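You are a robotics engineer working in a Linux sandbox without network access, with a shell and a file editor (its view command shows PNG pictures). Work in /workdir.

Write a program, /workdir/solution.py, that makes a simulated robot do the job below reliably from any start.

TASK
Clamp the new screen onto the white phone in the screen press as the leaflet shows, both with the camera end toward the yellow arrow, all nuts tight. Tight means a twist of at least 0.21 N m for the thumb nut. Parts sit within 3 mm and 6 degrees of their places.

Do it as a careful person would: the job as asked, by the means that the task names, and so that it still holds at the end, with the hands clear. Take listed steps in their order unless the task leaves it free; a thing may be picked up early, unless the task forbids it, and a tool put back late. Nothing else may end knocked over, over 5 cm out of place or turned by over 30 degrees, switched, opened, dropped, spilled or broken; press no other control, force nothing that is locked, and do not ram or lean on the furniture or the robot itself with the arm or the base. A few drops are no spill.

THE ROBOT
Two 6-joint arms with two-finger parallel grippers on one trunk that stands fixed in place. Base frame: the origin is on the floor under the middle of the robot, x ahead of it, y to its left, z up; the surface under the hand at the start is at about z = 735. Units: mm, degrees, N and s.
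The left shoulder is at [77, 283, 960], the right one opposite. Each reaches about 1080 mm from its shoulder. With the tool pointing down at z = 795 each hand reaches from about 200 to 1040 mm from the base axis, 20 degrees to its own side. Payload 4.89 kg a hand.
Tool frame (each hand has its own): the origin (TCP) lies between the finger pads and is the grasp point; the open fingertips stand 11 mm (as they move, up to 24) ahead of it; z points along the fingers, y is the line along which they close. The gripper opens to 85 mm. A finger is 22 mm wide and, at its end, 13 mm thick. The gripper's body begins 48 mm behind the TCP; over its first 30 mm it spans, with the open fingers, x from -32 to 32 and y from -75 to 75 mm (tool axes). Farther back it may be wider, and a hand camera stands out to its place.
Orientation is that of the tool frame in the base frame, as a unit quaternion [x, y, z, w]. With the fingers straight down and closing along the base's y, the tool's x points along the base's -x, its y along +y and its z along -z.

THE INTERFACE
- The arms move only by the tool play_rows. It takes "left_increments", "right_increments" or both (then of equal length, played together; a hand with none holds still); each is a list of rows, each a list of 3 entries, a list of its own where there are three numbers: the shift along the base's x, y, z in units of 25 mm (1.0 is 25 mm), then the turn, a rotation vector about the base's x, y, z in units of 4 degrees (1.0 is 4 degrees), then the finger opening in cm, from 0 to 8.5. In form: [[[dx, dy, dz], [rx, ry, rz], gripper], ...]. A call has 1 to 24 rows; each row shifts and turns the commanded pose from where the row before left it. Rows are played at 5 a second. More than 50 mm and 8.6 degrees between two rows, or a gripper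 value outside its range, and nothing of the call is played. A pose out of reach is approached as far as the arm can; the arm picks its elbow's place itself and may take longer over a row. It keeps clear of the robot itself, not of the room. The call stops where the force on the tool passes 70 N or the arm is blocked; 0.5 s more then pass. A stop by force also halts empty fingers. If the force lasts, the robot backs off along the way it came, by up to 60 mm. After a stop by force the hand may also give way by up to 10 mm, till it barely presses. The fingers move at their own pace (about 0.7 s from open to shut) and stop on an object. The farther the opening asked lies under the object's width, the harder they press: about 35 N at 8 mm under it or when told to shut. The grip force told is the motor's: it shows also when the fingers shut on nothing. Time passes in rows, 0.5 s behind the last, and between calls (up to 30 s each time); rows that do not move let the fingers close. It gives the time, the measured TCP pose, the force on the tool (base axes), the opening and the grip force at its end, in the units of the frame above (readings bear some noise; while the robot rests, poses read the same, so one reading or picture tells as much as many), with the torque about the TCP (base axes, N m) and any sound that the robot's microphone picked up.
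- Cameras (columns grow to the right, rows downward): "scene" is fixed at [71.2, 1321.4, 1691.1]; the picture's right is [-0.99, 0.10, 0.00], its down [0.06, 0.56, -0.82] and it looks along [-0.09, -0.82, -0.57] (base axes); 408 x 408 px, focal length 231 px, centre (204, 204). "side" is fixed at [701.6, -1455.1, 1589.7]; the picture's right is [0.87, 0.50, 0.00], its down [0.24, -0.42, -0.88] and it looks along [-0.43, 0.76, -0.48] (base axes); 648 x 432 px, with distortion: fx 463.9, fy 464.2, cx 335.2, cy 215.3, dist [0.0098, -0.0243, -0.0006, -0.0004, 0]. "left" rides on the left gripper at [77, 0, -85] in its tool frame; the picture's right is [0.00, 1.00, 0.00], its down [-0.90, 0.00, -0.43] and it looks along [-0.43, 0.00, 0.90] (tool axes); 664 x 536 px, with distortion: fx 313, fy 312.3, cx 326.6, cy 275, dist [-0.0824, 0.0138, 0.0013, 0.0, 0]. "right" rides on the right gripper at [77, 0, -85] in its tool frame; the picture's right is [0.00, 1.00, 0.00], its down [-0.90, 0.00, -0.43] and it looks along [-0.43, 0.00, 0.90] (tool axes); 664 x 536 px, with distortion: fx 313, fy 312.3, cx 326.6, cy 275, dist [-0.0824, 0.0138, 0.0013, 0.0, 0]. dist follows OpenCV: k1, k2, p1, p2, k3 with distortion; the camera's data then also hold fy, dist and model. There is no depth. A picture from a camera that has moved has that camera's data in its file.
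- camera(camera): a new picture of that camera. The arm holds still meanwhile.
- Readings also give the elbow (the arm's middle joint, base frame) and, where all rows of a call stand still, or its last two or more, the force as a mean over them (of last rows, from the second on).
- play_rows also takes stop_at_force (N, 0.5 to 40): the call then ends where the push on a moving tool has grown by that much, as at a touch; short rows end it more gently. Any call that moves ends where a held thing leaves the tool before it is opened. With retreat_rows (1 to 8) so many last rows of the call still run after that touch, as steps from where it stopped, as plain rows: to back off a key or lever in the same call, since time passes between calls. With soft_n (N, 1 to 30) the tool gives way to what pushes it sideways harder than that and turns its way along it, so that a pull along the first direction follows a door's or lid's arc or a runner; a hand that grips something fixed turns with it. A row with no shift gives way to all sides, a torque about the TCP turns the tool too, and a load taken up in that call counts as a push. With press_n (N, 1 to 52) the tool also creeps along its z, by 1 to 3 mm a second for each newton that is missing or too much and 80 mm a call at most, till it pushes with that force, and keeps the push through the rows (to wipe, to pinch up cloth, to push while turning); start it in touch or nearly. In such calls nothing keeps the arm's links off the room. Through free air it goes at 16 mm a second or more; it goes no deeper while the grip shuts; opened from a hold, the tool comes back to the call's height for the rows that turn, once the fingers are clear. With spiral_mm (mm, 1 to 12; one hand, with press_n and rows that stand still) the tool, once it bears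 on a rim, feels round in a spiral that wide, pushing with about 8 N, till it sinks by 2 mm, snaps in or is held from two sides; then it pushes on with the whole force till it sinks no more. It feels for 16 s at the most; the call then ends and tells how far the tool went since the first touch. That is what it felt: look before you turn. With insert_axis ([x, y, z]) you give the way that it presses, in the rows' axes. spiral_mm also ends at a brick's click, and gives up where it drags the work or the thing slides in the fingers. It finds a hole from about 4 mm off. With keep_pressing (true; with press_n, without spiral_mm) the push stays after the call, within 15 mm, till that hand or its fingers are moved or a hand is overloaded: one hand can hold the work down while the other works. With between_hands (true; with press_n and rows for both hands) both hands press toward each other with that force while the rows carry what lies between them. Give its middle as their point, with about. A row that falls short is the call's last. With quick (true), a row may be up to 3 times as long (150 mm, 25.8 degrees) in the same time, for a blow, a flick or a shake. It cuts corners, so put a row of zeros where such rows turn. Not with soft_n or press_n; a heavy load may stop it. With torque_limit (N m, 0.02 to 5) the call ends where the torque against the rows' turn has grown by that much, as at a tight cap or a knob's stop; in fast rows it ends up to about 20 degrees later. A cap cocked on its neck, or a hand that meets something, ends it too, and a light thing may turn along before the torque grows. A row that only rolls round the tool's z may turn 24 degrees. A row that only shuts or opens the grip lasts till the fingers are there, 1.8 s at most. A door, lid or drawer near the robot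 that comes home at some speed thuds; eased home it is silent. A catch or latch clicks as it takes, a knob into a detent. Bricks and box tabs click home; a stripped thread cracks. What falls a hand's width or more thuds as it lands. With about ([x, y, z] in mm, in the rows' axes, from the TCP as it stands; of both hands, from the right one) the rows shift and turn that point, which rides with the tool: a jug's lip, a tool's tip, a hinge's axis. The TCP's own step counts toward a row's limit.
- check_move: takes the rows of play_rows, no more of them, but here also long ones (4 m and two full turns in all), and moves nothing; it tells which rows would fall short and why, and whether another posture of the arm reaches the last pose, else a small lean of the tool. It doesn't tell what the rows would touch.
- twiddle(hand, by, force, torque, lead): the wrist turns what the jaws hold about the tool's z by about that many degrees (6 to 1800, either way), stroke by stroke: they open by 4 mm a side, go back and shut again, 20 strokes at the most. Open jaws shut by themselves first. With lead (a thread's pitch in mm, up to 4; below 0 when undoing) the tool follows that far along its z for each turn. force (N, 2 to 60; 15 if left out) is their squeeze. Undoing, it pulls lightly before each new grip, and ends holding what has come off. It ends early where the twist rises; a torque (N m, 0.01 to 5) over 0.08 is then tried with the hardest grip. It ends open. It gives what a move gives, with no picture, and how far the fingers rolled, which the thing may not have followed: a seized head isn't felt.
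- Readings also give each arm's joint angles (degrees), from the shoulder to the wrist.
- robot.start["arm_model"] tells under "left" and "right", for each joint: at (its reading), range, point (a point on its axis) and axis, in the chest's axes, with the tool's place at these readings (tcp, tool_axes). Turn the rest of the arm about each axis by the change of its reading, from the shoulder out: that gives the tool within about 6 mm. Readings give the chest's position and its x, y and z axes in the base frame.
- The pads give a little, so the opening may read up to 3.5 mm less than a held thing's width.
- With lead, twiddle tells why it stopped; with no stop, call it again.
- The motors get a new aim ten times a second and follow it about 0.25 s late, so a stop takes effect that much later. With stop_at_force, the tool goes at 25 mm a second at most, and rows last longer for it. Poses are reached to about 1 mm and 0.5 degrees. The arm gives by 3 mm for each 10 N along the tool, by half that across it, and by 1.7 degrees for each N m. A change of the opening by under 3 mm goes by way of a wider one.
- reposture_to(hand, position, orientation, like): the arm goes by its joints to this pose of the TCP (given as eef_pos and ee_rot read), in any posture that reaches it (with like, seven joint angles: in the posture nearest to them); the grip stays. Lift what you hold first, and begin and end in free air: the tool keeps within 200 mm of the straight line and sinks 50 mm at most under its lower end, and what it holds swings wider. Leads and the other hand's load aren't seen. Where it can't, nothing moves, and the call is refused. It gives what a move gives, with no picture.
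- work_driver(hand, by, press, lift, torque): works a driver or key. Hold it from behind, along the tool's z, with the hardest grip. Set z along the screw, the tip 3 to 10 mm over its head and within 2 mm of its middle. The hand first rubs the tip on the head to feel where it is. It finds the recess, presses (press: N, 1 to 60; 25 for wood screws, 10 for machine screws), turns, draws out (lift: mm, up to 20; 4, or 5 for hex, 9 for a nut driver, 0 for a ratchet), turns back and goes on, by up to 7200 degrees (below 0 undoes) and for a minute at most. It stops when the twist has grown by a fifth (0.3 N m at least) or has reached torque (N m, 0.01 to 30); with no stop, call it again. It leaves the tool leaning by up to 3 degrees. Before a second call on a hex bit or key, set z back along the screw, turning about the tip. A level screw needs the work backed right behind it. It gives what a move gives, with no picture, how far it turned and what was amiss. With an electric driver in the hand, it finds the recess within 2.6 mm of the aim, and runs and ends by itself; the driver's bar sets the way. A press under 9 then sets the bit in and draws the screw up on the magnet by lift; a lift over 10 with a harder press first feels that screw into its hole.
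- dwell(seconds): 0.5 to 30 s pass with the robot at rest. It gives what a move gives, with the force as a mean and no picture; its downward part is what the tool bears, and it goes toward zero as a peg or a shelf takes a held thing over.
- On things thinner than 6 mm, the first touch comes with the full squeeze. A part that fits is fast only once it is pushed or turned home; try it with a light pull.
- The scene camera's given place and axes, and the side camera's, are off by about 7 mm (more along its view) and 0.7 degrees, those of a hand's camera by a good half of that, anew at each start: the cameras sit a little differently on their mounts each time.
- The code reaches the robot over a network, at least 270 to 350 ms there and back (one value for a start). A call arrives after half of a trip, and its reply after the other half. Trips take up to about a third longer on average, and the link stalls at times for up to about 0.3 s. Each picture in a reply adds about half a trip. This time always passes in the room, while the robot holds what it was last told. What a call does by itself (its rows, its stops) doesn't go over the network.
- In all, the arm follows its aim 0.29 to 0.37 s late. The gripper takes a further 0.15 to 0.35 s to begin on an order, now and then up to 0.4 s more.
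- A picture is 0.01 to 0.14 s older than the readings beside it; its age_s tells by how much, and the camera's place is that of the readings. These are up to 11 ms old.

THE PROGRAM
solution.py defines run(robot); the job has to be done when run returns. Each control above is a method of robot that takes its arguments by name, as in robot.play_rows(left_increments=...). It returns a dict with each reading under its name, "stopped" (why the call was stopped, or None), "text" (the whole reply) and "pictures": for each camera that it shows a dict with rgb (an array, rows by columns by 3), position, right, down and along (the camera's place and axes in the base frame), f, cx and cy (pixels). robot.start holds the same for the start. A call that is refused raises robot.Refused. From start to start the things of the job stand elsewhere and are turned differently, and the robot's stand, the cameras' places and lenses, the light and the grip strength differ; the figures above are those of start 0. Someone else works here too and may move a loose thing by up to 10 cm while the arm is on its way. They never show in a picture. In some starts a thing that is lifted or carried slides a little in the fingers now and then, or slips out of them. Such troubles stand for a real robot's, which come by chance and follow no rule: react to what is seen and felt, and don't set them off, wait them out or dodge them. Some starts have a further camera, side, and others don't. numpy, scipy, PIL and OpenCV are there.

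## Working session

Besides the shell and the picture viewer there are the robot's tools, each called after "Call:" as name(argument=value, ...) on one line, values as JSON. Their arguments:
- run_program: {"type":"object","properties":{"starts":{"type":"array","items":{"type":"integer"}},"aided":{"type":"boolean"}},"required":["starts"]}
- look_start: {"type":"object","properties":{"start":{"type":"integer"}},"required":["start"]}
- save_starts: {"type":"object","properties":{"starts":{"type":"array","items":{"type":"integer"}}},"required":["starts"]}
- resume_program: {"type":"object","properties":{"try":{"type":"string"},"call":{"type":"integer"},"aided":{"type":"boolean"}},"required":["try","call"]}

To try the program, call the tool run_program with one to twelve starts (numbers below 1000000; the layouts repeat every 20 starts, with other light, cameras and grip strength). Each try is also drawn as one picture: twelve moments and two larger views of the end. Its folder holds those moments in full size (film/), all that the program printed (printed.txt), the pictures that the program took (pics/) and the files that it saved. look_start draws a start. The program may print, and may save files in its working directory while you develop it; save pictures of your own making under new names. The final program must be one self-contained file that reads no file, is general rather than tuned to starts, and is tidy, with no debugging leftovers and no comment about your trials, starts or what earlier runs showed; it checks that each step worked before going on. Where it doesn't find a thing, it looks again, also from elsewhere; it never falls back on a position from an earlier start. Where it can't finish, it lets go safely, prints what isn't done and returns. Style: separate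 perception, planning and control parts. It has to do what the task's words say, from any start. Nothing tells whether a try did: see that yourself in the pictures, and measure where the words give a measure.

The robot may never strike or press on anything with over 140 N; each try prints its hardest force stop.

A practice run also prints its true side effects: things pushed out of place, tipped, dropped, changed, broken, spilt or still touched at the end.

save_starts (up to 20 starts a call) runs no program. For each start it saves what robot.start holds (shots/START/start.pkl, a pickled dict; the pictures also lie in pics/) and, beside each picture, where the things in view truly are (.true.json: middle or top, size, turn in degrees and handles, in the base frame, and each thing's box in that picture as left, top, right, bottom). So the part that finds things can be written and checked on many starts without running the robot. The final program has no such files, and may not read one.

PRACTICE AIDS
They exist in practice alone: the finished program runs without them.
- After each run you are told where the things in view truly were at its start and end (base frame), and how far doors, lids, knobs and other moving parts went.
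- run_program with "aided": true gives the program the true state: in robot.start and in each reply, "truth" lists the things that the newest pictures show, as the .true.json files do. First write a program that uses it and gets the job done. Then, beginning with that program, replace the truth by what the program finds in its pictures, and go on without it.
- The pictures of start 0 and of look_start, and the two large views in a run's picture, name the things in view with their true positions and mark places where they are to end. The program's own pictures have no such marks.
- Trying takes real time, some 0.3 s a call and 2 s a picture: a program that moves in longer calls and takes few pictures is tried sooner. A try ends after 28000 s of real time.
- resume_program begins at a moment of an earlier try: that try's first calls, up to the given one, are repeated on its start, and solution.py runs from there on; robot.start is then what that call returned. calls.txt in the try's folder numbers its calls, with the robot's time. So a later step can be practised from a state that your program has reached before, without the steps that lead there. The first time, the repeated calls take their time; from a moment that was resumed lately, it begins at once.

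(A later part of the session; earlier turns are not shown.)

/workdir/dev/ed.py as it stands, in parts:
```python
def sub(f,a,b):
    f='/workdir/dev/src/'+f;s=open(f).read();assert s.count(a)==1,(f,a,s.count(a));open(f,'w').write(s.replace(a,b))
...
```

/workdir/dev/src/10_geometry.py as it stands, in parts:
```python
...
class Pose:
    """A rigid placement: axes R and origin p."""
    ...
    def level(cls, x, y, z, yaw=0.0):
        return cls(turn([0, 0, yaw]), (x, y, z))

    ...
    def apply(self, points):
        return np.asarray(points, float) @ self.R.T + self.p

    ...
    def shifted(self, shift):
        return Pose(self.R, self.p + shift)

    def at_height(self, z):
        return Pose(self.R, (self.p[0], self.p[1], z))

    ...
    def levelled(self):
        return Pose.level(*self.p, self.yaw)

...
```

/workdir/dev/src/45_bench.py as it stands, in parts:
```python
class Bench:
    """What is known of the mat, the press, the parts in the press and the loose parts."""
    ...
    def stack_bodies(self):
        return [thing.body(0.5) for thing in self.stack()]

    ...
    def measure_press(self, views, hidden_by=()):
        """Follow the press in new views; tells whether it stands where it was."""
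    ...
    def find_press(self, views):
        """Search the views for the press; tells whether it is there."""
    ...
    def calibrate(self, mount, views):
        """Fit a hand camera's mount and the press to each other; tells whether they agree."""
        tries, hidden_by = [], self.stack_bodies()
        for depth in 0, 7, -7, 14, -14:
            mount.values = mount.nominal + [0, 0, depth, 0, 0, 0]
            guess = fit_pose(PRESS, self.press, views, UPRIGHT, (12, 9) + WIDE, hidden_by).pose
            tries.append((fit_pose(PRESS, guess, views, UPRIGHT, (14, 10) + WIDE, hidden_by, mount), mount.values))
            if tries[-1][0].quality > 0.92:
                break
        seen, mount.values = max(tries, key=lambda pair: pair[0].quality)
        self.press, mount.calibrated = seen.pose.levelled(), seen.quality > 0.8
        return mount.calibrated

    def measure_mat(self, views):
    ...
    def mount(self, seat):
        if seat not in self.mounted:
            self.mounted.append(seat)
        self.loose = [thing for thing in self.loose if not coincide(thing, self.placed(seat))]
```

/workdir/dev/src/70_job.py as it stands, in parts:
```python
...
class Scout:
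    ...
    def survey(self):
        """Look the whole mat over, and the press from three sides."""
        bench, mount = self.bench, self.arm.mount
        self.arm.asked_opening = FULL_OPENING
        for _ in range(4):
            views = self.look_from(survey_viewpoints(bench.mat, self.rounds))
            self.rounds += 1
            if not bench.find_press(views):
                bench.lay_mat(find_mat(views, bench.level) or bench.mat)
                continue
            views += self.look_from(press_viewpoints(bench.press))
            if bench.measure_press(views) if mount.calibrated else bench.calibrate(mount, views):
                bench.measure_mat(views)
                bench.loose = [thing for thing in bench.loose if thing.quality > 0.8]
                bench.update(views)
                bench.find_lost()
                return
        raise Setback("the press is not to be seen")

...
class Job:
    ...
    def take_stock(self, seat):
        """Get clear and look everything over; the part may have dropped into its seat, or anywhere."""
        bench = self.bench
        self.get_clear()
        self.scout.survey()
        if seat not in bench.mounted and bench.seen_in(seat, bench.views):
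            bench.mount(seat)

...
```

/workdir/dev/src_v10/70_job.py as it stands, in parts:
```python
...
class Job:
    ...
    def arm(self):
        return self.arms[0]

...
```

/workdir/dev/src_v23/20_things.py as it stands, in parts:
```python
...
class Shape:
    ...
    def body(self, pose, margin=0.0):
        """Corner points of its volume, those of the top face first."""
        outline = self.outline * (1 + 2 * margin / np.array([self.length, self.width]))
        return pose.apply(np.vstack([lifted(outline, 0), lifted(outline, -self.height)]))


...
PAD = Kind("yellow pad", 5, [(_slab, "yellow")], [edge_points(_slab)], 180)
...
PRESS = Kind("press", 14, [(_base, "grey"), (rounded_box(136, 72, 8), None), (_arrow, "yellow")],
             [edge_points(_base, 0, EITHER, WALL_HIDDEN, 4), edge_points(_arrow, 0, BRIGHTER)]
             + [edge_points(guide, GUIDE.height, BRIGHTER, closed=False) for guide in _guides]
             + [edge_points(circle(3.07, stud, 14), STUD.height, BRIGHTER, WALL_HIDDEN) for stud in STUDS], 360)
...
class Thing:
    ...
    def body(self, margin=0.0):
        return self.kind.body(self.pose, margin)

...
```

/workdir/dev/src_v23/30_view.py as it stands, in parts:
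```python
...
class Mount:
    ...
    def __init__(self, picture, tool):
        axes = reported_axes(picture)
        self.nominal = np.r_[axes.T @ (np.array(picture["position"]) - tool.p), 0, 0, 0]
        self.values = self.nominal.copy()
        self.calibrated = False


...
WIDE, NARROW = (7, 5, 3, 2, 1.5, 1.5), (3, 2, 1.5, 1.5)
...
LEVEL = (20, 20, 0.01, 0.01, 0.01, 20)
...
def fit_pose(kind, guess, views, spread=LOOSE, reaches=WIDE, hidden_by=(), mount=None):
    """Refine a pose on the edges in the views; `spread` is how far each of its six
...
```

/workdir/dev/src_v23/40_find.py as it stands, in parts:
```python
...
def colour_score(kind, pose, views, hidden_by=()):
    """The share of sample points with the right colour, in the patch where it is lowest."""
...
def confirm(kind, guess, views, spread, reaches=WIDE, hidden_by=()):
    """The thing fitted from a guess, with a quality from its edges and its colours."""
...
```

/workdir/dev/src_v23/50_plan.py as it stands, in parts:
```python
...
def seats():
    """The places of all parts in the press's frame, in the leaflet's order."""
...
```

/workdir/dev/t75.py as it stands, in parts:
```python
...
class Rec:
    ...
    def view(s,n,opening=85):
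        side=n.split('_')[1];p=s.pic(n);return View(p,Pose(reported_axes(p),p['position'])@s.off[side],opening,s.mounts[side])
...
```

```bash
cd /workdir/dev; cat > t78.py <<'EOF'
from t75 import *
r=Rec('036_start199');b=Bench(Pose.level(690,0,737))
for side,ns in (('left',[5,9,13,16,20,24,28]),('right',[208,211,215,218,221,224,228])):
    vs=[r.view(f'{n:03d}_{side}') for n in ns];b.find_press(vs[:4]);b.calibrate(r.mounts[side],vs);b.mounted=seats()[:2]
b.mounted=seats()[:3];P=b.press
for n in (334,345,394,403):
    v=r.view(f'{n}_left',57)
    held=fit_pose(PAD,Pose(P.R,v.tool.apply([0,.9,16])),[v],(5,1.5,4,4,5,2),WIDE)
    hid=[held.body(1)]+b.stack_bodies()
    print(n,f'held {held.quality:.2f} colour {colour_score(PRESS,P,[v],hid):.2f}')
    for d in ([0,0,0],[1.5,0,0],[-1.5,0,0],[0,1.5,0],[0,-1.5,0],[0,2.5,0],[0,-2.5,0],[2.5,0,0],[-2.5,0,0],[0,0,1],[0,0,-1],[0,0,2],[0,0,-2]):
        f=fit_pose(PRESS,P.shifted(d),[v],LEVEL,NARROW,hid);c=confirm(PRESS,P.shifted(d),[v],LEVEL,(10,)+WIDE,hid)
        print('   ',d,f'{f.quality:.2f}',(f.pose.p-P.p)[:2],f'| wide {c.quality:.2f}',(c.pose.p-P.p)[:2])
EOF
python t78.py
```

```text
334 held 1.00 colour 0.92
    [0, 0, 0] 0.82 [ 0.45 -0.03] | wide 0.82 [0.55 0.08]
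    [1.5, 0, 0] 0.81 [0.55 0.08] | wide 0.81 [0.55 0.08]
    [-1.5, 0, 0] 0.81 [0.04 0.03] | wide 0.81 [0.55 0.08]
    [0, 1.5, 0] 0.82 [ 0.45 -0.03] | wide 0.82 [0.55 0.08]
    [0, -1.5, 0] 0.85 [ 0.38 -0.07] | wide 0.81 [0.55 0.08]
    [0, 2.5, 0] 0.36 [0.56 2.89] | wide 0.82 [0.55 0.08]
    [0, -2.5, 0] 0.39 [ 0.58 -2.36] | wide 0.82 [0.55 0.08]
    [2.5, 0, 0] 0.81 [0.55 0.08] | wide 0.82 [0.55 0.08]
    [-2.5, 0, 0] 0.82 [0.03 0.03] | wide 0.82 [0.55 0.08]
    [0, 0, 1] 0.51 [0.11 0.32] | wide 0.59 [ 0.62 -0.  ]
    [0, 0, -1] 0.61 [ 0.56 -0.48] | wide 0.61 [ 0.55 -0.48]
    [0, 0, 2] 0.53 [0.26 0.81] | wide 0.51 [0.68 0.85]
    [0, 0, -2] 0.54 [0.45 1.29] | wide 0.53 [ 0.45 -1.05]
345 held 0.93 colour 0.96
    [0, 0, 0] 0.86 [ 0.78 -0.14] | wide 0.86 [ 0.78 -0.14]
    [1.5, 0, 0] 0.86 [ 0.78 -0.14] | wide 0.86 [ 0.78 -0.14]
    [-1.5, 0, 0] 0.82 [ 0.27 -0.16] | wide 0.86 [ 0.78 -0.14]
    [0, 1.5, 0] 0.85 [ 0.78 -0.15] | wide 0.86 [ 0.78 -0.14]
    [0, -1.5, 0] 0.76 [ 0.68 -0.21] | wide 0.86 [ 0.78 -0.14]
    [0, 2.5, 0] 0.40 [0.8  2.18] | wide 0.86 [ 0.78 -0.14]
    [0, -2.5, 0] 0.34 [ 0.57 -1.91] | wide 0.86 [ 0.78 -0.14]
    [2.5, 0, 0] 0.86 [ 0.78 -0.14] | wide 0.86 [ 0.78 -0.14]
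    [-2.5, 0, 0] 0.75 [ 0.25 -0.13] | wide 0.86 [ 0.78 -0.14]
    [0, 0, 1] 0.55 [ 0.64 -0.13] | wide 0.52 [ 0.85 -0.49]
    [0, 0, -1] 0.41 [ 0.75 -0.04] | wide 0.44 [ 0.75 -0.13]
    [0, 0, 2] 0.50 [0.5  0.62] | wide 0.56 [0.92 0.64]
    [0, 0, -2] 0.50 [0.09 1.06] | wide 0.34 [0.67 0.17]
394 held 0.90 colour 0.96
    [0, 0, 0] 0.74 [ 0.47 -0.4 ] | wide 0.83 [ 0.9  -0.26]
    [1.5, 0, 0] 0.83 [ 0.9  -0.26] | wide 0.83 [ 0.9  -0.26]
    [-1.5, 0, 0] 0.77 [ 0.36 -0.33] | wide 0.83 [ 0.9  -0.26]
    [0, 1.5, 0] 0.77 [ 0.36 -0.32] | wide 0.83 [ 0.9  -0.26]
    [0, -1.5, 0] 0.77 [ 0.36 -0.32] | wide 0.83 [ 0.9  -0.26]
    [0, 2.5, 0] 0.31 [0.38 2.62] | wide 0.83 [ 0.9  -0.26]
    [0, -2.5, 0] 0.31 [ 0.36 -1.92] | wide 0.83 [ 0.9  -0.26]
    [2.5, 0, 0] 0.83 [ 0.89 -0.25] | wide 0.83 [ 0.89 -0.26]
    [-2.5, 0, 0] 0.49 [-0.47 -0.41] | wide 0.83 [ 0.89 -0.26]
    [0, 0, 1] 0.52 [ 0.43 -0.59] | wide 0.56 [ 0.93 -0.63]
    [0, 0, -1] 0.51 [0.28 0.36] | wide 0.46 [ 0.85 -0.25]
    [0, 0, 2] 0.49 [0.5  0.45] | wide 0.56 [ 0.97 -1.26]
    [0, 0, -2] 0.49 [0.23 1.03] | wide 0.50 [0.78 1.06]
403 held 0.96 colour 0.96
    [0, 0, 0] 0.89 [ 0.37 -0.11] | wide 0.87 [ 0.37 -0.1 ]
    [1.5, 0, 0] 0.90 [ 0.37 -0.11] | wide 0.89 [ 0.37 -0.11]
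    [-1.5, 0, 0] 0.79 [-0.14 -0.13] | wide 0.88 [ 0.37 -0.11]
    [0, 1.5, 0] 0.89 [ 0.37 -0.11] | wide 0.89 [ 0.37 -0.11]
    [0, -1.5, 0] 0.90 [ 0.37 -0.11] | wide 0.89 [ 0.37 -0.11]
    [0, 2.5, 0] 0.34 [0.39 2.36] | wide 0.90 [ 0.37 -0.11]
    [0, -2.5, 0] 0.39 [ 0.39 -1.43] | wide 0.89 [ 0.37 -0.11]
    [2.5, 0, 0] 0.90 [ 0.37 -0.11] | wide 0.89 [ 0.37 -0.11]
    [-2.5, 0, 0] 0.79 [-0.14 -0.13] | wide 0.88 [ 0.37 -0.1 ]
    [0, 0, 1] 0.61 [ 0.46 -0.39] | wide 0.61 [ 0.46 -0.4 ]
    [0, 0, -1] 0.45 [ 0.3  -0.04] | wide 0.44 [ 0.3  -0.05]
    [0, 0, 2] 0.57 [0.5  0.61] | wide 0.54 [ 0.52 -1.02]
    [0, 0, -2] 0.49 [0.21 1.15] | wide 0.50 [ 0.21 -1.27]
```

```bash
cd /workdir/dev; grep -n "calibrated" src/*.py dbg.py | cut -c1-170; python - <<'EOF'
from ed import *
sub('30_view.py','''        self.calibrated = False
''','''        self.press_height = None        # where it saw the press when it was calibrated on it
''')
sub('45_bench.py','''        self.press, mount.calibrated = seen.pose.levelled(), seen.quality > 0.8
        return mount.calibrated
''','''        self.press = seen.pose.levelled()
        mount.press_height = self.press.p[2] if seen.quality > 0.8 else None
        return mount.press_height is not None

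    def place_press(self, mount, views):
        """Measure the press with one hand's camera, calibrating that first if need be; tells whether it worked.
        No two arms agree exactly on the height, so each keeps to its own."""
        if mount.press_height is None:
            return self.calibrate(mount, views)
        self.press = self.press.at_height(mount.press_height)
        return self.measure_press(views)
''')
sub('70_job.py','''        bench, mount = self.bench, self.arm.mount
        self.arm.asked_opening''','''        bench = self.bench
        self.arm.asked_opening''')
sub('70_job.py','''            if bench.measure_press(views) if mount.calibrated else bench.calibrate(mount, views):''','''            if bench.place_press(self.arm.mount, views):''')
EOF
grep -n "\.calibrated" src/*.py dbg.py; bash build.sh dbg.py
```

```text
src/30_view.py:16:        self.calibrated = False
src/30_view.py:134:    coordinates may be off. With `mount`, that camera is calibrated along with it.
src/45_bench.py:103:        self.press, mount.calibrated = seen.pose.levelled(), seen.quality > 0.8
src/45_bench.py:104:        return mount.calibrated
src/70_job.py:56:            if bench.measure_press(views) if mount.calibrated else bench.calibrate(mount, views):
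```

Call:
run_program(starts=[199,179], aided=true)

```text
start 199: the program ran to its end; ended at 2130 s after 730 calls; force stops 0; side effects: none; picture: runs/038_start199/film.png
truly, at the start (base frame, mm): screen press base middle [627.0, 0.0, 774.0], turned -90.0 degrees; red rubber bed middle [781.0, 150.0, 745.0], turned -102.0 degrees; white phone body middle [757.0, 8.0, 749.0], turned 179.0 degrees; new screen middle [805.0, 11.0, 745.0], turned -90.0 degrees; yellow rubber pad middle [830.0, -59.0, 748.0], turned 1.0 degrees; pressure plate middle [798.0, -177.0, 749.0], turned -90.0 degrees; cross bar middle [634.0, 227.0, 741.0], turned -69.0 degrees; cross bar middle [625.0, 163.0, 741.0], turned -90.0 degrees; rubber buffer middle [557.0, 121.0, 743.0], turned -151.0 degrees; rubber buffer middle [602.0, 99.0, 743.0], turned -93.0 degrees; rubber buffer middle [503.0, -67.0, 742.0], turned -70.0 degrees; rubber buffer middle [509.0, 149.0, 743.0], turned -60.0 degrees; thumb nut middle [581.0, -172.0, 744.0], turned -36.0 degrees; thumb nut middle [679.0, -180.0, 744.0], turned 90.0 degrees; thumb nut middle [644.0, -135.0, 744.0], turned -88.0 degrees; thumb nut middle [534.0, -233.0, 744.0], turned -71.0 degrees
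truly, at the end (base frame, mm): screen press base middle [627.0, 0.0, 774.0], turned -90.0 degrees; red rubber bed middle [627.0, 0.0, 753.0], turned -90.0 degrees; white phone body middle [627.0, 0.0, 757.0], turned -90.0 degrees; new screen middle [627.0, 0.0, 761.0], turned -90.0 degrees; yellow rubber pad middle [627.0, 0.0, 765.0], turned 90.0 degrees; pressure plate middle [627.0, 0.0, 772.0], turned -90.0 degrees; cross bar middle [591.0, 1.0, 781.0], turned 0.0 degrees; cross bar middle [663.0, 0.0, 781.0], turned 0.0 degrees; rubber buffer middle [591.0, -46.0, 792.0], turned -153.0 degrees; rubber buffer middle [663.0, 46.0, 791.0], turned -94.0 degrees; rubber buffer middle [663.0, -46.0, 791.0], turned -38.0 degrees; rubber buffer middle [591.0, 46.0, 791.0], turned -22.0 degrees; thumb nut middle [663.0, 46.0, 804.0], turned -157.0 degrees; thumb nut middle [591.0, -46.0, 805.0], turned 90.0 degrees; thumb nut middle [663.0, -46.0, 804.0], turned -173.0 degrees; thumb nut middle [591.0, 46.0, 804.0], turned 141.0 degrees
Setback with the red bed: the fingers did not get down beside the red bed
Setback with the thumb nut: the fingers did not close on the thumb nut
The screen is clamped onto the phone and all four nuts are tight.

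start 179: the program ran to its end; ended at 1898 s after 807 calls; force stops 0; side effects: pr nut3 on the floor; picture: runs/038_start179/film.png
truly, at the start (base frame, mm): screen press base middle [627.0, 0.0, 774.0], turned -90.0 degrees; red rubber bed middle [781.0, 150.0, 745.0], turned -102.0 degrees; white phone body middle [757.0, 8.0, 749.0], turned 179.0 degrees; new screen middle [805.0, 11.0, 745.0], turned -90.0 degrees; yellow rubber pad middle [830.0, -59.0, 748.0], turned 1.0 degrees; pressure plate middle [798.0, -177.0, 749.0], turned -90.0 degrees; cross bar middle [634.0, 227.0, 741.0], turned -69.0 degrees; cross bar middle [625.0, 163.0, 741.0], turned -90.0 degrees; rubber buffer middle [557.0, 121.0, 743.0], turned -151.0 degrees; rubber buffer middle [602.0, 99.0, 743.0], turned -93.0 degrees; rubber buffer middle [503.0, -67.0, 742.0], turned -70.0 degrees; rubber buffer middle [509.0, 149.0, 743.0], turned -60.0 degrees; thumb nut middle [581.0, -172.0, 744.0], turned -36.0 degrees; thumb nut middle [679.0, -180.0, 744.0], turned 90.0 degrees; thumb nut middle [644.0, -135.0, 744.0], turned -88.0 degrees; thumb nut middle [534.0, -233.0, 744.0], turned -71.0 degrees
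truly, at the end (base frame, mm): screen press base middle [627.0, 0.0, 774.0], turned -90.0 degrees; red rubber bed middle [627.0, 0.0, 753.0], turned -90.0 degrees; white phone body middle [627.0, 0.0, 759.0], turned -90.0 degrees; new screen middle [627.0, 0.0, 763.0], turned -90.0 degrees; yellow rubber pad middle [627.0, 0.0, 766.0], turned 90.0 degrees; pressure plate middle [627.0, 0.0, 774.0], turned -90.0 degrees; cross bar middle [591.0, 1.0, 783.0], turned 0.0 degrees; cross bar middle [664.0, 0.0, 783.0], turned 0.0 degrees; rubber buffer middle [590.0, -46.0, 793.0], turned -149.0 degrees; rubber buffer middle [663.0, 46.0, 793.0], turned -79.0 degrees; rubber buffer middle [663.0, -46.0, 793.0], turned -38.0 degrees; rubber buffer middle [591.0, 45.0, 793.0], turned -15.0 degrees; thumb nut middle [663.0, 46.0, 807.0], turned -133.0 degrees; thumb nut middle [663.0, -46.0, 807.0], turned 3.0 degrees; thumb nut middle [591.0, -46.0, 807.0], turned -177.0 degrees; thumb nut middle [1131.0, 1099.0, 13.0], turned 21.0 degrees
truly, parts that move: brown mailer front wall turns from 90 (shut) to 0 (open) degrees: 0 at the start, 0 to 0 on the way, 0 at the end
Setback with the red bed: the fingers did not get down beside the red bed
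Setback with the thumb nut: the thumb nut slipped out of the fingers
Setback with the thumb nut: it is not to be found within reach
Setback with the thumb nut: it is not to be found within reach
Setback with the thumb nut: it is not to be found within reach
Setback with the thumb nut: it is not to be found within reach
Setback with the thumb nut: it is not to be found within reach
Setback with the thumb nut: it is not to be found within reach
Setback with the thumb nut: it is not to be found within reach
Stopped: no success with the thumb nut in 8 attempts. Not done: fit the thumb nut, tighten the nuts.
```

```bash
cd /workdir; for r in 037_start199 037_start179; do echo "== $r"; grep -E "^ARM|  survey|SETBACK|  aim pic" runs/$r/log.txt | cut -c1-140 | head -26; grep -E "twiddle [0-9]+ 0.3" runs/$r/log.txt | sed 's/.*g=//' | tail -4; done
```

```text
== 037_start199
== 037_start179
grep: runs/037_start199/log.txt: No such file or directory
grep: runs/037_start199/log.txt: No such file or directory
grep: runs/037_start179/log.txt: No such file or directory
grep: runs/037_start179/log.txt: No such file or directory
```

```bash
cd /workdir; for r in 038_start199; do echo "== $r"; grep -E "^ARM|  survey|SETBACK|  aim pic" runs/$r/log.txt | cut -c1-140 | head -22; grep -E "twiddle [0-9]+ 0.3" runs/$r/log.txt | sed 's/.*g=//' | tail -4; done; grep -B12 -A8 "slipped out" runs/038_start179/log.txt | cut -c1-260; echo; grep -h -B2 -A5 "thumb nut slipped\|buffer slipped" runs/0{27,29,32}*/log.txt | grep -E "picked|SETBACK|STOCK|SOUND" | cut -c1-200
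```

```text
== 038_start199
ARM left
  survey left pic7 press (627.0,0.1,751.6) y-0.1 t0.0 mount [-3.91 -1.32  3.55 -0.27  0.11  0.02] unexpl 2983
!! SETBACK #33 pic8 q[0.36, 0.37, 0.28, 0.28] the fingers did not get down beside the red bed
  survey left pic15 press (627.0,0.2,751.6) y-0.1 t0.0 mount [-3.91 -1.32  3.55 -0.27  0.11  0.02] unexpl 2963
  aim pic19 held [ 0.3   0.06 14.91] d[ 0.16 -0.06 -0.03][-1.21  0.63 -0.09] q[0.99, 0.92] dpress [-0.1  -0.01  0.  ]
  aim pic20 held [ 0.32  0.09 14.95] d[ 0.03 -0.03 -0.04][ 0.06 -0.04  0.06] q[0.99, 0.87] dpress [0.27 0.05 0.  ]
  aim pic25 held [-11.83   0.21  13.02] d[0.33 0.21 1.08][-0.81 -1.59  0.02] q[0.97, 0.86] dpress [ 0.12 -0.16  0.  ]
  aim pic26 held [-11.85   0.21  13.08] d[ 0.01 -0.   -0.05][-0.01  0.06 -0.01] q[0.7, 0.7] dpress [-0.32 -0.15  0.  ]
  survey left pic34 press (627.1,0.1,751.6) y-0.1 t0.0 mount [-3.91 -1.32  3.55 -0.27  0.11  0.02] unexpl 0
ARM right
  survey right pic41 press (626.8,0.4,750.4) y-0.1 t0.0 mount [ 1.79  0.89  3.32  0.04  0.26 -0.28] unexpl 0
  aim pic45 held [ 0.11  0.43 12.19] d[-0.19  0.27 -0.12][-0.17 -0.23 -0.27] q[0.99, 0.94] dpress [ 0.05 -0.    0.  ]
  aim pic46 held [ 0.17  0.45 12.17] d[-0.06  0.01  0.02][ 0.02  0.08 -0.06] q[0.99, 0.86] dpress [-0.    0.12 -0.  ]
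ARM left
  survey left pic55 press (627.1,0.1,751.6) y-0.1 t0.0 mount [-3.91 -1.32  3.55 -0.27  0.11  0.02] unexpl 0
  aim pic57 held [ 0.    0.14 15.53] d[ 0.4  -0.14 -0.39][ 0.08  0.06 -0.26] q[0.99, 0.92] dpress [0.11 0.03 0.  ]
  aim pic58 held [ 0.04  0.12 15.44] d[0.04 0.02 0.08][0.1  0.04 0.05] q[0.99, 0.79] dpress [-0.02 -0.08  0.  ]
ARM right
  survey right pic66 press (626.8,0.4,750.4) y-0.1 t0.0 mount [ 1.79  0.89  3.32  0.04  0.26 -0.28] unexpl 0
  aim pic68 held [-0.43  0.35 11.09] d[ 0.37  0.35 -0.79][ 0.43 -0.34  0.22] q[0.92, 0.94] dpress [0.01 0.32 0.  ]
  aim pic69 held [-0.37  0.34 10.96] d[-0.06 -0.01  0.13][ 0.05  0.03 -0.07] q[0.91, 0.86] dpress [ 0.06 -0.22 -0.  ]
  aim pic72 held [-0.22  0.47 16.99] d[0.03 0.47 0.12][ 0.58  0.25 -0.04] q[0.97, 0.92] dpress [-0.14 -0.69  0.  ]
0.1 the twist at the wrist rose to the torque asked for ['fingers rolled: 41.0', 'strokes: 2']
0.1 the twist at the wrist rose to the torque asked for ['fingers rolled: 8.0', 'strokes: 2']
0.0 the twist at the wrist rose to the torque asked for ['fingers rolled: 0.0', 'strokes: 2']
0.0 the twist at the wrist rose to the torque asked for ['fingers rolled: 8.0', 'strokes: 2']
  [  touch10 left 7.7] #489 t=1176.5 (662.8,-46.2,830.4) y-144.3 t0.0 F[ 0.6  0.  -0.1] w=27.5 g=22.9 stopped in row 9 (right hand): the force on the tool changed 
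  [pushed [-0.24 -0.42  5.21]] #489 t=1176.5 (662.8,-46.2,830.4) y-144.3 t0.0 F[ 0.6  0.  -0.1] w=27.5 g=22.9 stopped in row 9 (right hand): the force on the tool changed 
  [twiddle 1541 0.08 T[0.0, 0.0, -0.01]] #490 t=1241.0 (662.4,-46.5,828.4) y45.4 t0.6 F[-0.4  0.3  0.1] w=41.3 g=0.0  ['fingers rolled: 1070.0', 'strokes: 7']
  [twiddle 471 0.08 T[-0.01, -0.01, 0.03]] #491 t=1280.3 (662.9,-46.5,827.1) y114.8 t0.9 F[-0.2 -0.2  1.2] w=41.2 g=0.0  ['fingers rolled: 471.0', 'strokes: 4']
  seat pic97 q1.00 (0.1,0.1,0.6) y-11.9 t0.1
== fit_nut thumb nut #493 t=1282.2
  hover pic98 thumb nut (534.3,-233.0,751.1) y-1.6 t0.2 h-2 tilt0 Grasp c0.9
    glance pic98 n=1
  Grasp thumb nut (534.3,-232.7,751.1) y-1.6 t0.2 q0.98 h-2 [ 0.    0.   11.25] tilt0 open38 depth12.7 cost0.9
  [down dz=[-0.2  -0.05  0.08]] #501 t=1298.1 (534.5,-232.8,762.2) y178.3 t0.1 F[-0.5  0.3 -0.1] w=38.4 g=0.0  
  [picked] #503 t=1302.2 (533.8,-232.8,772.8) y178.3 t0.1 F[-0.2 -0.5 -0.4] w=25.8 g=24.2  
    SOUND 505 [('heard', 'thud')]
!! SETBACK #505 pic98 q[1.0, 0.15, 0.13, 0.98] the thumb nut slipped out of the fingers
  [TAKE STOCK] #505 t=1305.4 (558.9,-108.2,858.7) y-164.6 t0.3 F[-0.3 -1.   0.1] w=17.2 g=0.1 stopped in row 9 (right hand): the held thing left the tool; the commanded pose is now the measured one ['heard: thud']
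  silhouette thumb nut (307.4,42.5,47.0) y-113.6 t76.3 down=True q0.00 -> None
  survey right pic105 press (627.0,-0.1,751.0) y-0.2 t0.0 mount [ 1.68  1.03 -1.45  0.07  0.03  0.39] unexpl 0
      
  silhouette thumb nut (-137.1,41.5,49.0) y101.5 t71.6 down=True q0.00 -> None
  survey right pic112 press (627.1,0.0,751.0) y-0.2 t0.0 mount [ 1.68  1.03 -1.45  0.07  0.03  0.39] unexpl 0
      
!! SETBACK #549 pic112 q[0.09, 0.31, 0.23, 0.0] it is not to be found within reach

  [picked] #397 t=667.3 (269.9,-108.2,771.2) y-153.7 t0.2 F[ 0.2 -0.1  0.5] w=26.0 g=43.3  
!! SETBACK #399 pic52 q[0.55, 0.39, 0.57, 0.33] the thumb nut slipped out of the fingers
  [TAKE STOCK] #399 t=671.6 (352.9,51.3,847.9) y-105.0 t0.3 F[-0.2  0.4  0. ] w=19.9 g=0.0 stopped in row 11 (right hand): the held thing left the tool; the commanded pose is now the measured one 
  [picked] #452 t=1235.0 (401.5,-267.3,771.6) y-143.9 t0.2 F[ 0.1  0.  -1.3] w=25.6 g=42.3  ['head pan, tilt: [-11.3, 56.6]']
!! SETBACK #454 pic76 q[0.92, 1.0, 1.0, 1.0] the thumb nut slipped out of the fingers
  [TAKE STOCK] #454 t=1238.9 (454.8,-65.6,847.7) y-144.0 t0.5 F[-0.6 -0.7  0.4] w=19.8 g=0.2 stopped in row 10 (right hand): the held thing left the tool; the commanded pose is now the measured one ['
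```

```bash
cd /workdir; ls; ls runs | tail -5; ls dev; wc -l dev/src/*; cat dev/build.sh; diff -r dev/src dev/src_v23
```

```text
dev
pics
runs
shots
solution.py
start0
036_start203
036_start204
036_start205
038_start179
038_start199
a.txt
b.txt
base.py
build.sh
collect.py
collect2.py
cols.pkl
core0.py
dbg.py
devlib.py
diag.py
draft.py
ed.py
endsheet.py
exp2.py
exp2b.py
exp3.py
exp4.py
exp5.py
exp6.py
exp7.py
exp8.py
exp_track.py
final_v23.py
geo0.py
layouts.png
layouts.py
lost.py
lost2.py
m2.py
m3.py
m_press.py
o.png
rep.sh
resume.py
sheet.py
sheet0.png
sheet1.png
sheet2.png
sheet3.png
show.py
src
src_v10
src_v12
src_v16
src_v17
src_v19
src_v20
src_v21
src_v22
src_v23
starts.txt
t1.py
t10.py
t11.py
t12.py
t13.py
t14.py
t15.py
t16.py
t17.py
t18.py
t2.py
t20.py
t21.py
t22.py
t23.py
t24.py
t25.py
t26.py
t27.py
t28.py
t29.py
t3.py
t30.py
t31.py
t32.py
t33.py
t34.py
t35.py
t36.py
t37.py
t38.py
t39.py
t4.py
t40.py
t41.py
t42.py
t43.py
t44.py
t45.py
t46.py
t47.py
t48.py
t49.py
t5.py
t50.py
t51.py
t52.py
t53.py
t54.py
t55.py
t56.py
t57.py
t58.py
t59.py
t6.py
t60.py
t61.py
t62.py
t63.py
t64.py
t65.py
t66.py
t67.py
t68.py
t7.py
t70.py
t71.py
t72.py
t73.py
t74.py
t75.py
t76.py
t77.py
t78.py
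t8.py
t9.py
v.png
v2.png
x0.npy
   123 dev/src/10_geometry.py
   271 dev/src/20_things.py
   158 dev/src/30_view.py
   325 dev/src/40_find.py
   274 dev/src/45_bench.py
   470 dev/src/50_plan.py
   241 dev/src/60_control.py
   453 dev/src/70_job.py
  2315 total
cd /workdir/dev; cat src/*.py "$@" > /workdir/solution.py; python -m pyflakes /workdir/solution.py 2>/dev/null; python -c "import ast;ast.parse(open('/workdir/solution.py').read())"
diff -r dev/src/30_view.py dev/src_v23/30_view.py
16c16
<         self.press_height = None        # where it saw the press when it was calibrated on it
---
>         self.calibrated = False
diff -r dev/src/45_bench.py dev/src_v23/45_bench.py
103,113c103,104
<         self.press = seen.pose.levelled()
<         mount.press_height = self.press.p[2] if seen.quality > 0.8 else None
<         return mount.press_height is not None
< 
<     def place_press(self, mount, views):
<         """Measure the press with one hand's camera, calibrating that first if need be; tells whether it worked.
<         No two arms agree exactly on the height, so each keeps to its own."""
<         if mount.press_height is None:
<             return self.calibrate(mount, views)
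<         self.press = self.press.at_height(mount.press_height)
<         return self.measure_press(views)
---
>         self.press, mount.calibrated = seen.pose.levelled(), seen.quality > 0.8
>         return mount.calibrated
diff -r dev/src/70_job.py dev/src_v23/70_job.py
47c47
<         bench = self.bench
---
>         bench, mount = self.bench, self.arm.mount
56c56
<             if bench.place_press(self.arm.mount, views):
---
>             if bench.measure_press(views) if mount.calibrated else bench.calibrate(mount, views):
```

```bash
cd /workdir; cat dev/src/60_control*
```

```text
# =============================================================================
# Control: one arm
# =============================================================================

class Setback(Exception):
    """A step did not work as planned."""


TROUBLES = (Setback, ValueError, cv2.error)     # the last two come from a fit to a picture that shows too little


class Chain:
    """Kinematics of one arm, to judge reach and to unwind the wrist the right way round."""

    def __init__(self, model, chest):
        self.rest = np.array(model["at"], float)
        self.limits = np.array(model["range"], float)
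        self.axes = np.array(model["axis"], float) @ chest.R.T
        self.points = chest.apply(model["point"])
        self.tool = chest @ Pose(np.array(model["tool_axes"]).T, model["tcp"])
        self.moving = self.limits[:, 1] > self.limits[:, 0]

    def forward(self, joints):
        """The tool's pose, its Jacobian (mm and degrees for each degree) and the places of the joints."""
        link, axes, points = Pose(), [], []
        for axis, point, angle in zip(self.axes, self.points, joints - self.rest):
            axes.append(link.R @ axis)
            points.append(link.apply(point))
            rotation = turn(axis * angle)
            link = link @ Pose(rotation, point - rotation @ point)
        tool = link @ self.tool
        return tool, np.c_[np.radians(np.cross(axes, tool.p - np.array(points))), axes].T, np.array(points)

    def solve(self, goal, margin=4.0):
        """Joint angles for the goal in the starting posture; None if it is out of reach or brings the wrist low."""
        joints = self.rest.copy()
        joints[-1] += self.axes[-1, 2] * wrap(goal.yaw - self.tool.yaw)
        for _ in range(40):
            tool, jacobian, places = self.forward(joints)
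            miss = np.r_[goal.p - tool.p, turn_vector(goal.R @ tool.R.T)]
            if np.abs(miss).max() < 0.5:
                joints[-1] = wrap(joints[-1])
                room = np.minimum(joints - self.limits[:, 0], self.limits[:, 1] - joints)
                wrist_is_high = places[-3:-1, 2].min() > max(goal.p[2] + 60, TABLE_HEIGHT + 150)
                return joints if room[self.moving].min() > margin and wrist_is_high else None
            step = np.linalg.solve(jacobian.T @ jacobian + 0.01 * np.eye(len(joints)), jacobian.T @ miss)
            joints = joints + step / max(1.0, np.abs(step).max() / 15)
        return None

    def spin(self, joints_from, joints_to):
        """The turn about the vertical that the first and the last joint make together."""
        change = joints_to - joints_from
        return change[0] * self.axes[0, 2] + change[-1] * self.axes[-1, 2]


class Arm:
    """Moves one hand and keeps track of its commanded pose and of what it holds."""

    ROWS_PER_CALL = 24
    LOAD_LOST = "left the tool"

    def __init__(self, robot, side):
        self.robot, self.side = robot, side
        start = robot.start
        self.read(start)
        self.aim = self.pose
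        self.asked_opening = min(self.opening, FULL_OPENING)
        self.held = None        # posed in the tool frame
        self.held_width = 0.0
        chest = Pose(np.array(start["chest axes"]).T, start["chest position"])
        self.chain = Chain(start["arm_model"][side], chest)
        self.mount = Mount(start["pictures"][side], self.pose)

    def read(self, reply):
        side = self.side
        self.reply = reply
        self.pose = Pose(Rotation.from_quat(reply[side + "_ee_rot"]).as_matrix(), reply[side + "_eef_pos"])
        self.force = np.array(reply[side + "_contact_force"], float)
        self.opening = float(reply[side + "_grip_width"])
        self.squeeze = float(reply[side + "_gripper_force"])
        self.joints = np.array(reply[side + "_joint angles"], float)

    def view_of(self, picture):
        return View(picture, self.pose, self.opening, self.mount)

    def look(self):
        reply = self.robot.camera(camera=self.side)
        return self.view_of(reply["pictures"][self.side])

    def load(self):
        """The held thing in the base frame."""
        return Thing(self.held.kind, self.pose @ self.held.pose)

    def grips(self, width):
        return -4 < self.opening - width < 3

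    def reaches(self, pose):
        return self.chain.solve(pose) is not None

    def commands(self, thing):
        """Whether the arm gets over a thing with reach to spare."""
        outward = (thing.middle - self.chain.points[0]) * [1, 1, 0]
        heading, beyond = np.degrees(np.arctan2(outward[1], outward[0])), 40 * outward / np.linalg.norm(outward)
        return self.reaches(Pose(downward(heading), thing.middle + beyond).raised(HOVER_HEIGHT + 20))

    def is_near(self, pose):
        return np.linalg.norm((pose.p - self.aim.p)[:2]) < 25 and abs(wrap(pose.yaw - self.aim.yaw)) < 25

    def effort(self, pose):
        """A cost for a pose that is far away or winds the wrist up."""
        outward = pose.p - self.chain.points[0]
        wrist = wrap(pose.heading - np.degrees(np.arctan2(outward[1], outward[0])))
        return (wrist / 120) ** 2 + np.linalg.norm(pose.p - self.aim.p) / 500 - 1.5 * self.is_near(pose)

    def waypoints(self, goals, step=40.0, angle=8.0):
        """Poses along straight lines through the goals, with the wrist turning the way it can."""
        poses, joints = [self.aim], self.joints
        for goal in goals:
            start = poses[-1]
            spin = wrap(goal.yaw - start.yaw)
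            solved = self.chain.solve(goal, margin=-10)
            if solved is not None:
                spin += 360 * round((self.chain.spin(joints, solved) - spin) / 360)
                joints = solved
            lean = turn_vector(turn(-spin * UP) @ goal.R @ start.R.T)
            count = np.ceil(max(np.linalg.norm(goal.p - start.p) / step, (abs(spin) + np.linalg.norm(lean)) / angle, 1))
            poses += [Pose(turn(share * spin * UP) @ turn(share * lean) @ start.R, start.p + share * (goal.p - start.p))
                      for share in np.arange(1, count + 1) / count]
        return poses

    def rows(self, poses):
        return [[((b.p - a.p) / 25).tolist(), (turn_vector(b.R @ a.R.T) / 4).tolist(), self.asked_opening / 10]
                for a, b in zip(poses, poses[1:])]

    def can_follow(self, *goals):
        """Whether the robot itself finds the way through the goals in reach and clear of its body."""
        rows = self.rows(self.waypoints(goals, 150, 45))[:self.ROWS_PER_CALL]
        return not any("fall short" in key for key in self.robot.check_move(**{self.side + "_increments": rows}))

    def play(self, poses, **options):
        """Pass through the poses, one a row; tells whether all rows ran."""
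        rows = self.rows(poses)
        for first in range(0, len(rows), self.ROWS_PER_CALL):
            chunk = {self.side + "_increments": rows[first:first + self.ROWS_PER_CALL]}
            self.read(self.robot.play_rows(**chunk, **options))
            reason = self.reply["stopped"] or ""
            self.aim = self.pose if reason else poses[-1]
            if self.held and (self.LOAD_LOST in reason or not self.grips(self.held_width)):
                kind, self.held, self.aim = self.held.kind, None, self.pose
                raise Setback(f"the {kind.name} slipped out of the fingers")
            if reason:
                return False
        return True

    def move(self, *goals, step=40.0):
        """Go through the goals in free air, `step` mm a row."""
        poses = self.waypoints(goals, step)
        for _ in range(3):
            if self.play(poses + poses[-1:]):
                distance, angle = self.aim.gap_to(self.pose)
                if distance < 10 and angle < 4:
                    return self.trim()
                poses = [self.aim] * 3
            elif self.LOAD_LOST in self.reply["stopped"]:       # late word of a slip; the hand is free
                poses = self.waypoints(goals, step)
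            else:
                raise Setback(f"the {self.side} arm was stopped: {self.reply['stopped']}")
        self.aim = self.pose
        raise Setback(f"the {self.side} arm fell short of its goal")

    def trim(self):
        """Take half of the motors' standing error into the aim, so that the next move makes it good."""
        if np.linalg.norm(self.force) < 2.5:
            half_turn = turn(turn_vector(self.aim.R.T @ self.pose.R) / 2)
            self.aim = Pose(self.aim.R @ half_turn, (self.aim.p + self.pose.p) / 2)

    def way_to(self, goal, *onward):
        """The corners of a way to the goal that keeps to the higher of its two ends, or else of the straight
        one; None if the arm can follow neither, and go on from there as given."""
        height = max(self.aim.p[2], goal.p[2])
        ways = [self.aim.at_height(height), goal.at_height(height), goal], [goal]
        return next((way for way in ways if self.can_follow(*way, *onward)), None)

    def travel(self, goal):
        """Go to a pose in free air; tells whether there was a way."""
        way = self.way_to(goal)
        if way:
            self.move(*way)
        return bool(way)

    def settle(self, goal, tolerance=0.45):
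        """Come to rest at the goal as exactly as the motors allow; the height may be off twice as far."""
        for _ in range(6):
            if np.linalg.norm((self.pose.p - goal.p) * [1, 1, 0.5]) < tolerance and goal.gap_to(self.pose)[1] < 0.8:
                return
            self.move(goal, step=10)
        if goal.gap_to(self.pose)[0] > 3.5:
            raise Setback(f"the {self.side} arm does not come to its goal")

    def feel(self, goal, force, step=2.0, expected_within=0.0):
        """Go slowly toward the goal until something is touched; tells whether it was. A jolt of the arm feels
        like a touch too, so it takes two stops in one place, or one as near to the goal as was expected."""
        for _ in range(10):
            before = self.pose
            touched = not self.play(self.waypoints([goal], step), stop_at_force=force)
            self.trim()
            if not touched or before.gap_to(self.pose)[0] < 1 or goal.gap_to(self.pose)[0] < expected_within:
                break
        return touched

    def feel_for_hole(self):
        self.play([self.aim] * 5, press_n=10, spiral_mm=3)
        self.aim = self.pose

    def wipe(self, way):
        """Go along a way while pressing lightly on what is under the fingertips; whatever resists ends it."""
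        self.play(self.waypoints([self.aim, self.aim, self.aim.shifted(way)], 3), press_n=6, stop_at_force=22)
        self.aim = self.pose

    def grip(self, opening):
        self.asked_opening = opening
        self.play([self.aim] * 4)

    def twiddle(self, angle, torque):
        """Turn a nut down its thread; gives how far the fingers rolled and the twist at which they stopped, or 0."""
        reply = self.robot.twiddle(hand=self.side, by=angle, lead=THREAD_PITCH, torque=torque,
                                   force=max(15.0, 130 * torque))
        self.read(reply)
        self.aim, self.held = self.pose, None
        self.asked_opening = min(self.opening, FULL_OPENING)
        rolled, reason = abs(float(reply["fingers rolled"])), reply["stopped"] or ""
        slipped_at = re.search(r"at about ([\d.]+) N m", reason)
        if slipped_at:
            return rolled, float(slipped_at[1])
        if "twist" in reason:
            return rolled, torque
        if reason or rolled < 1:
            raise Setback(f"the thumb nut could not be turned: {reason}")
        return rolled, 0.0
```

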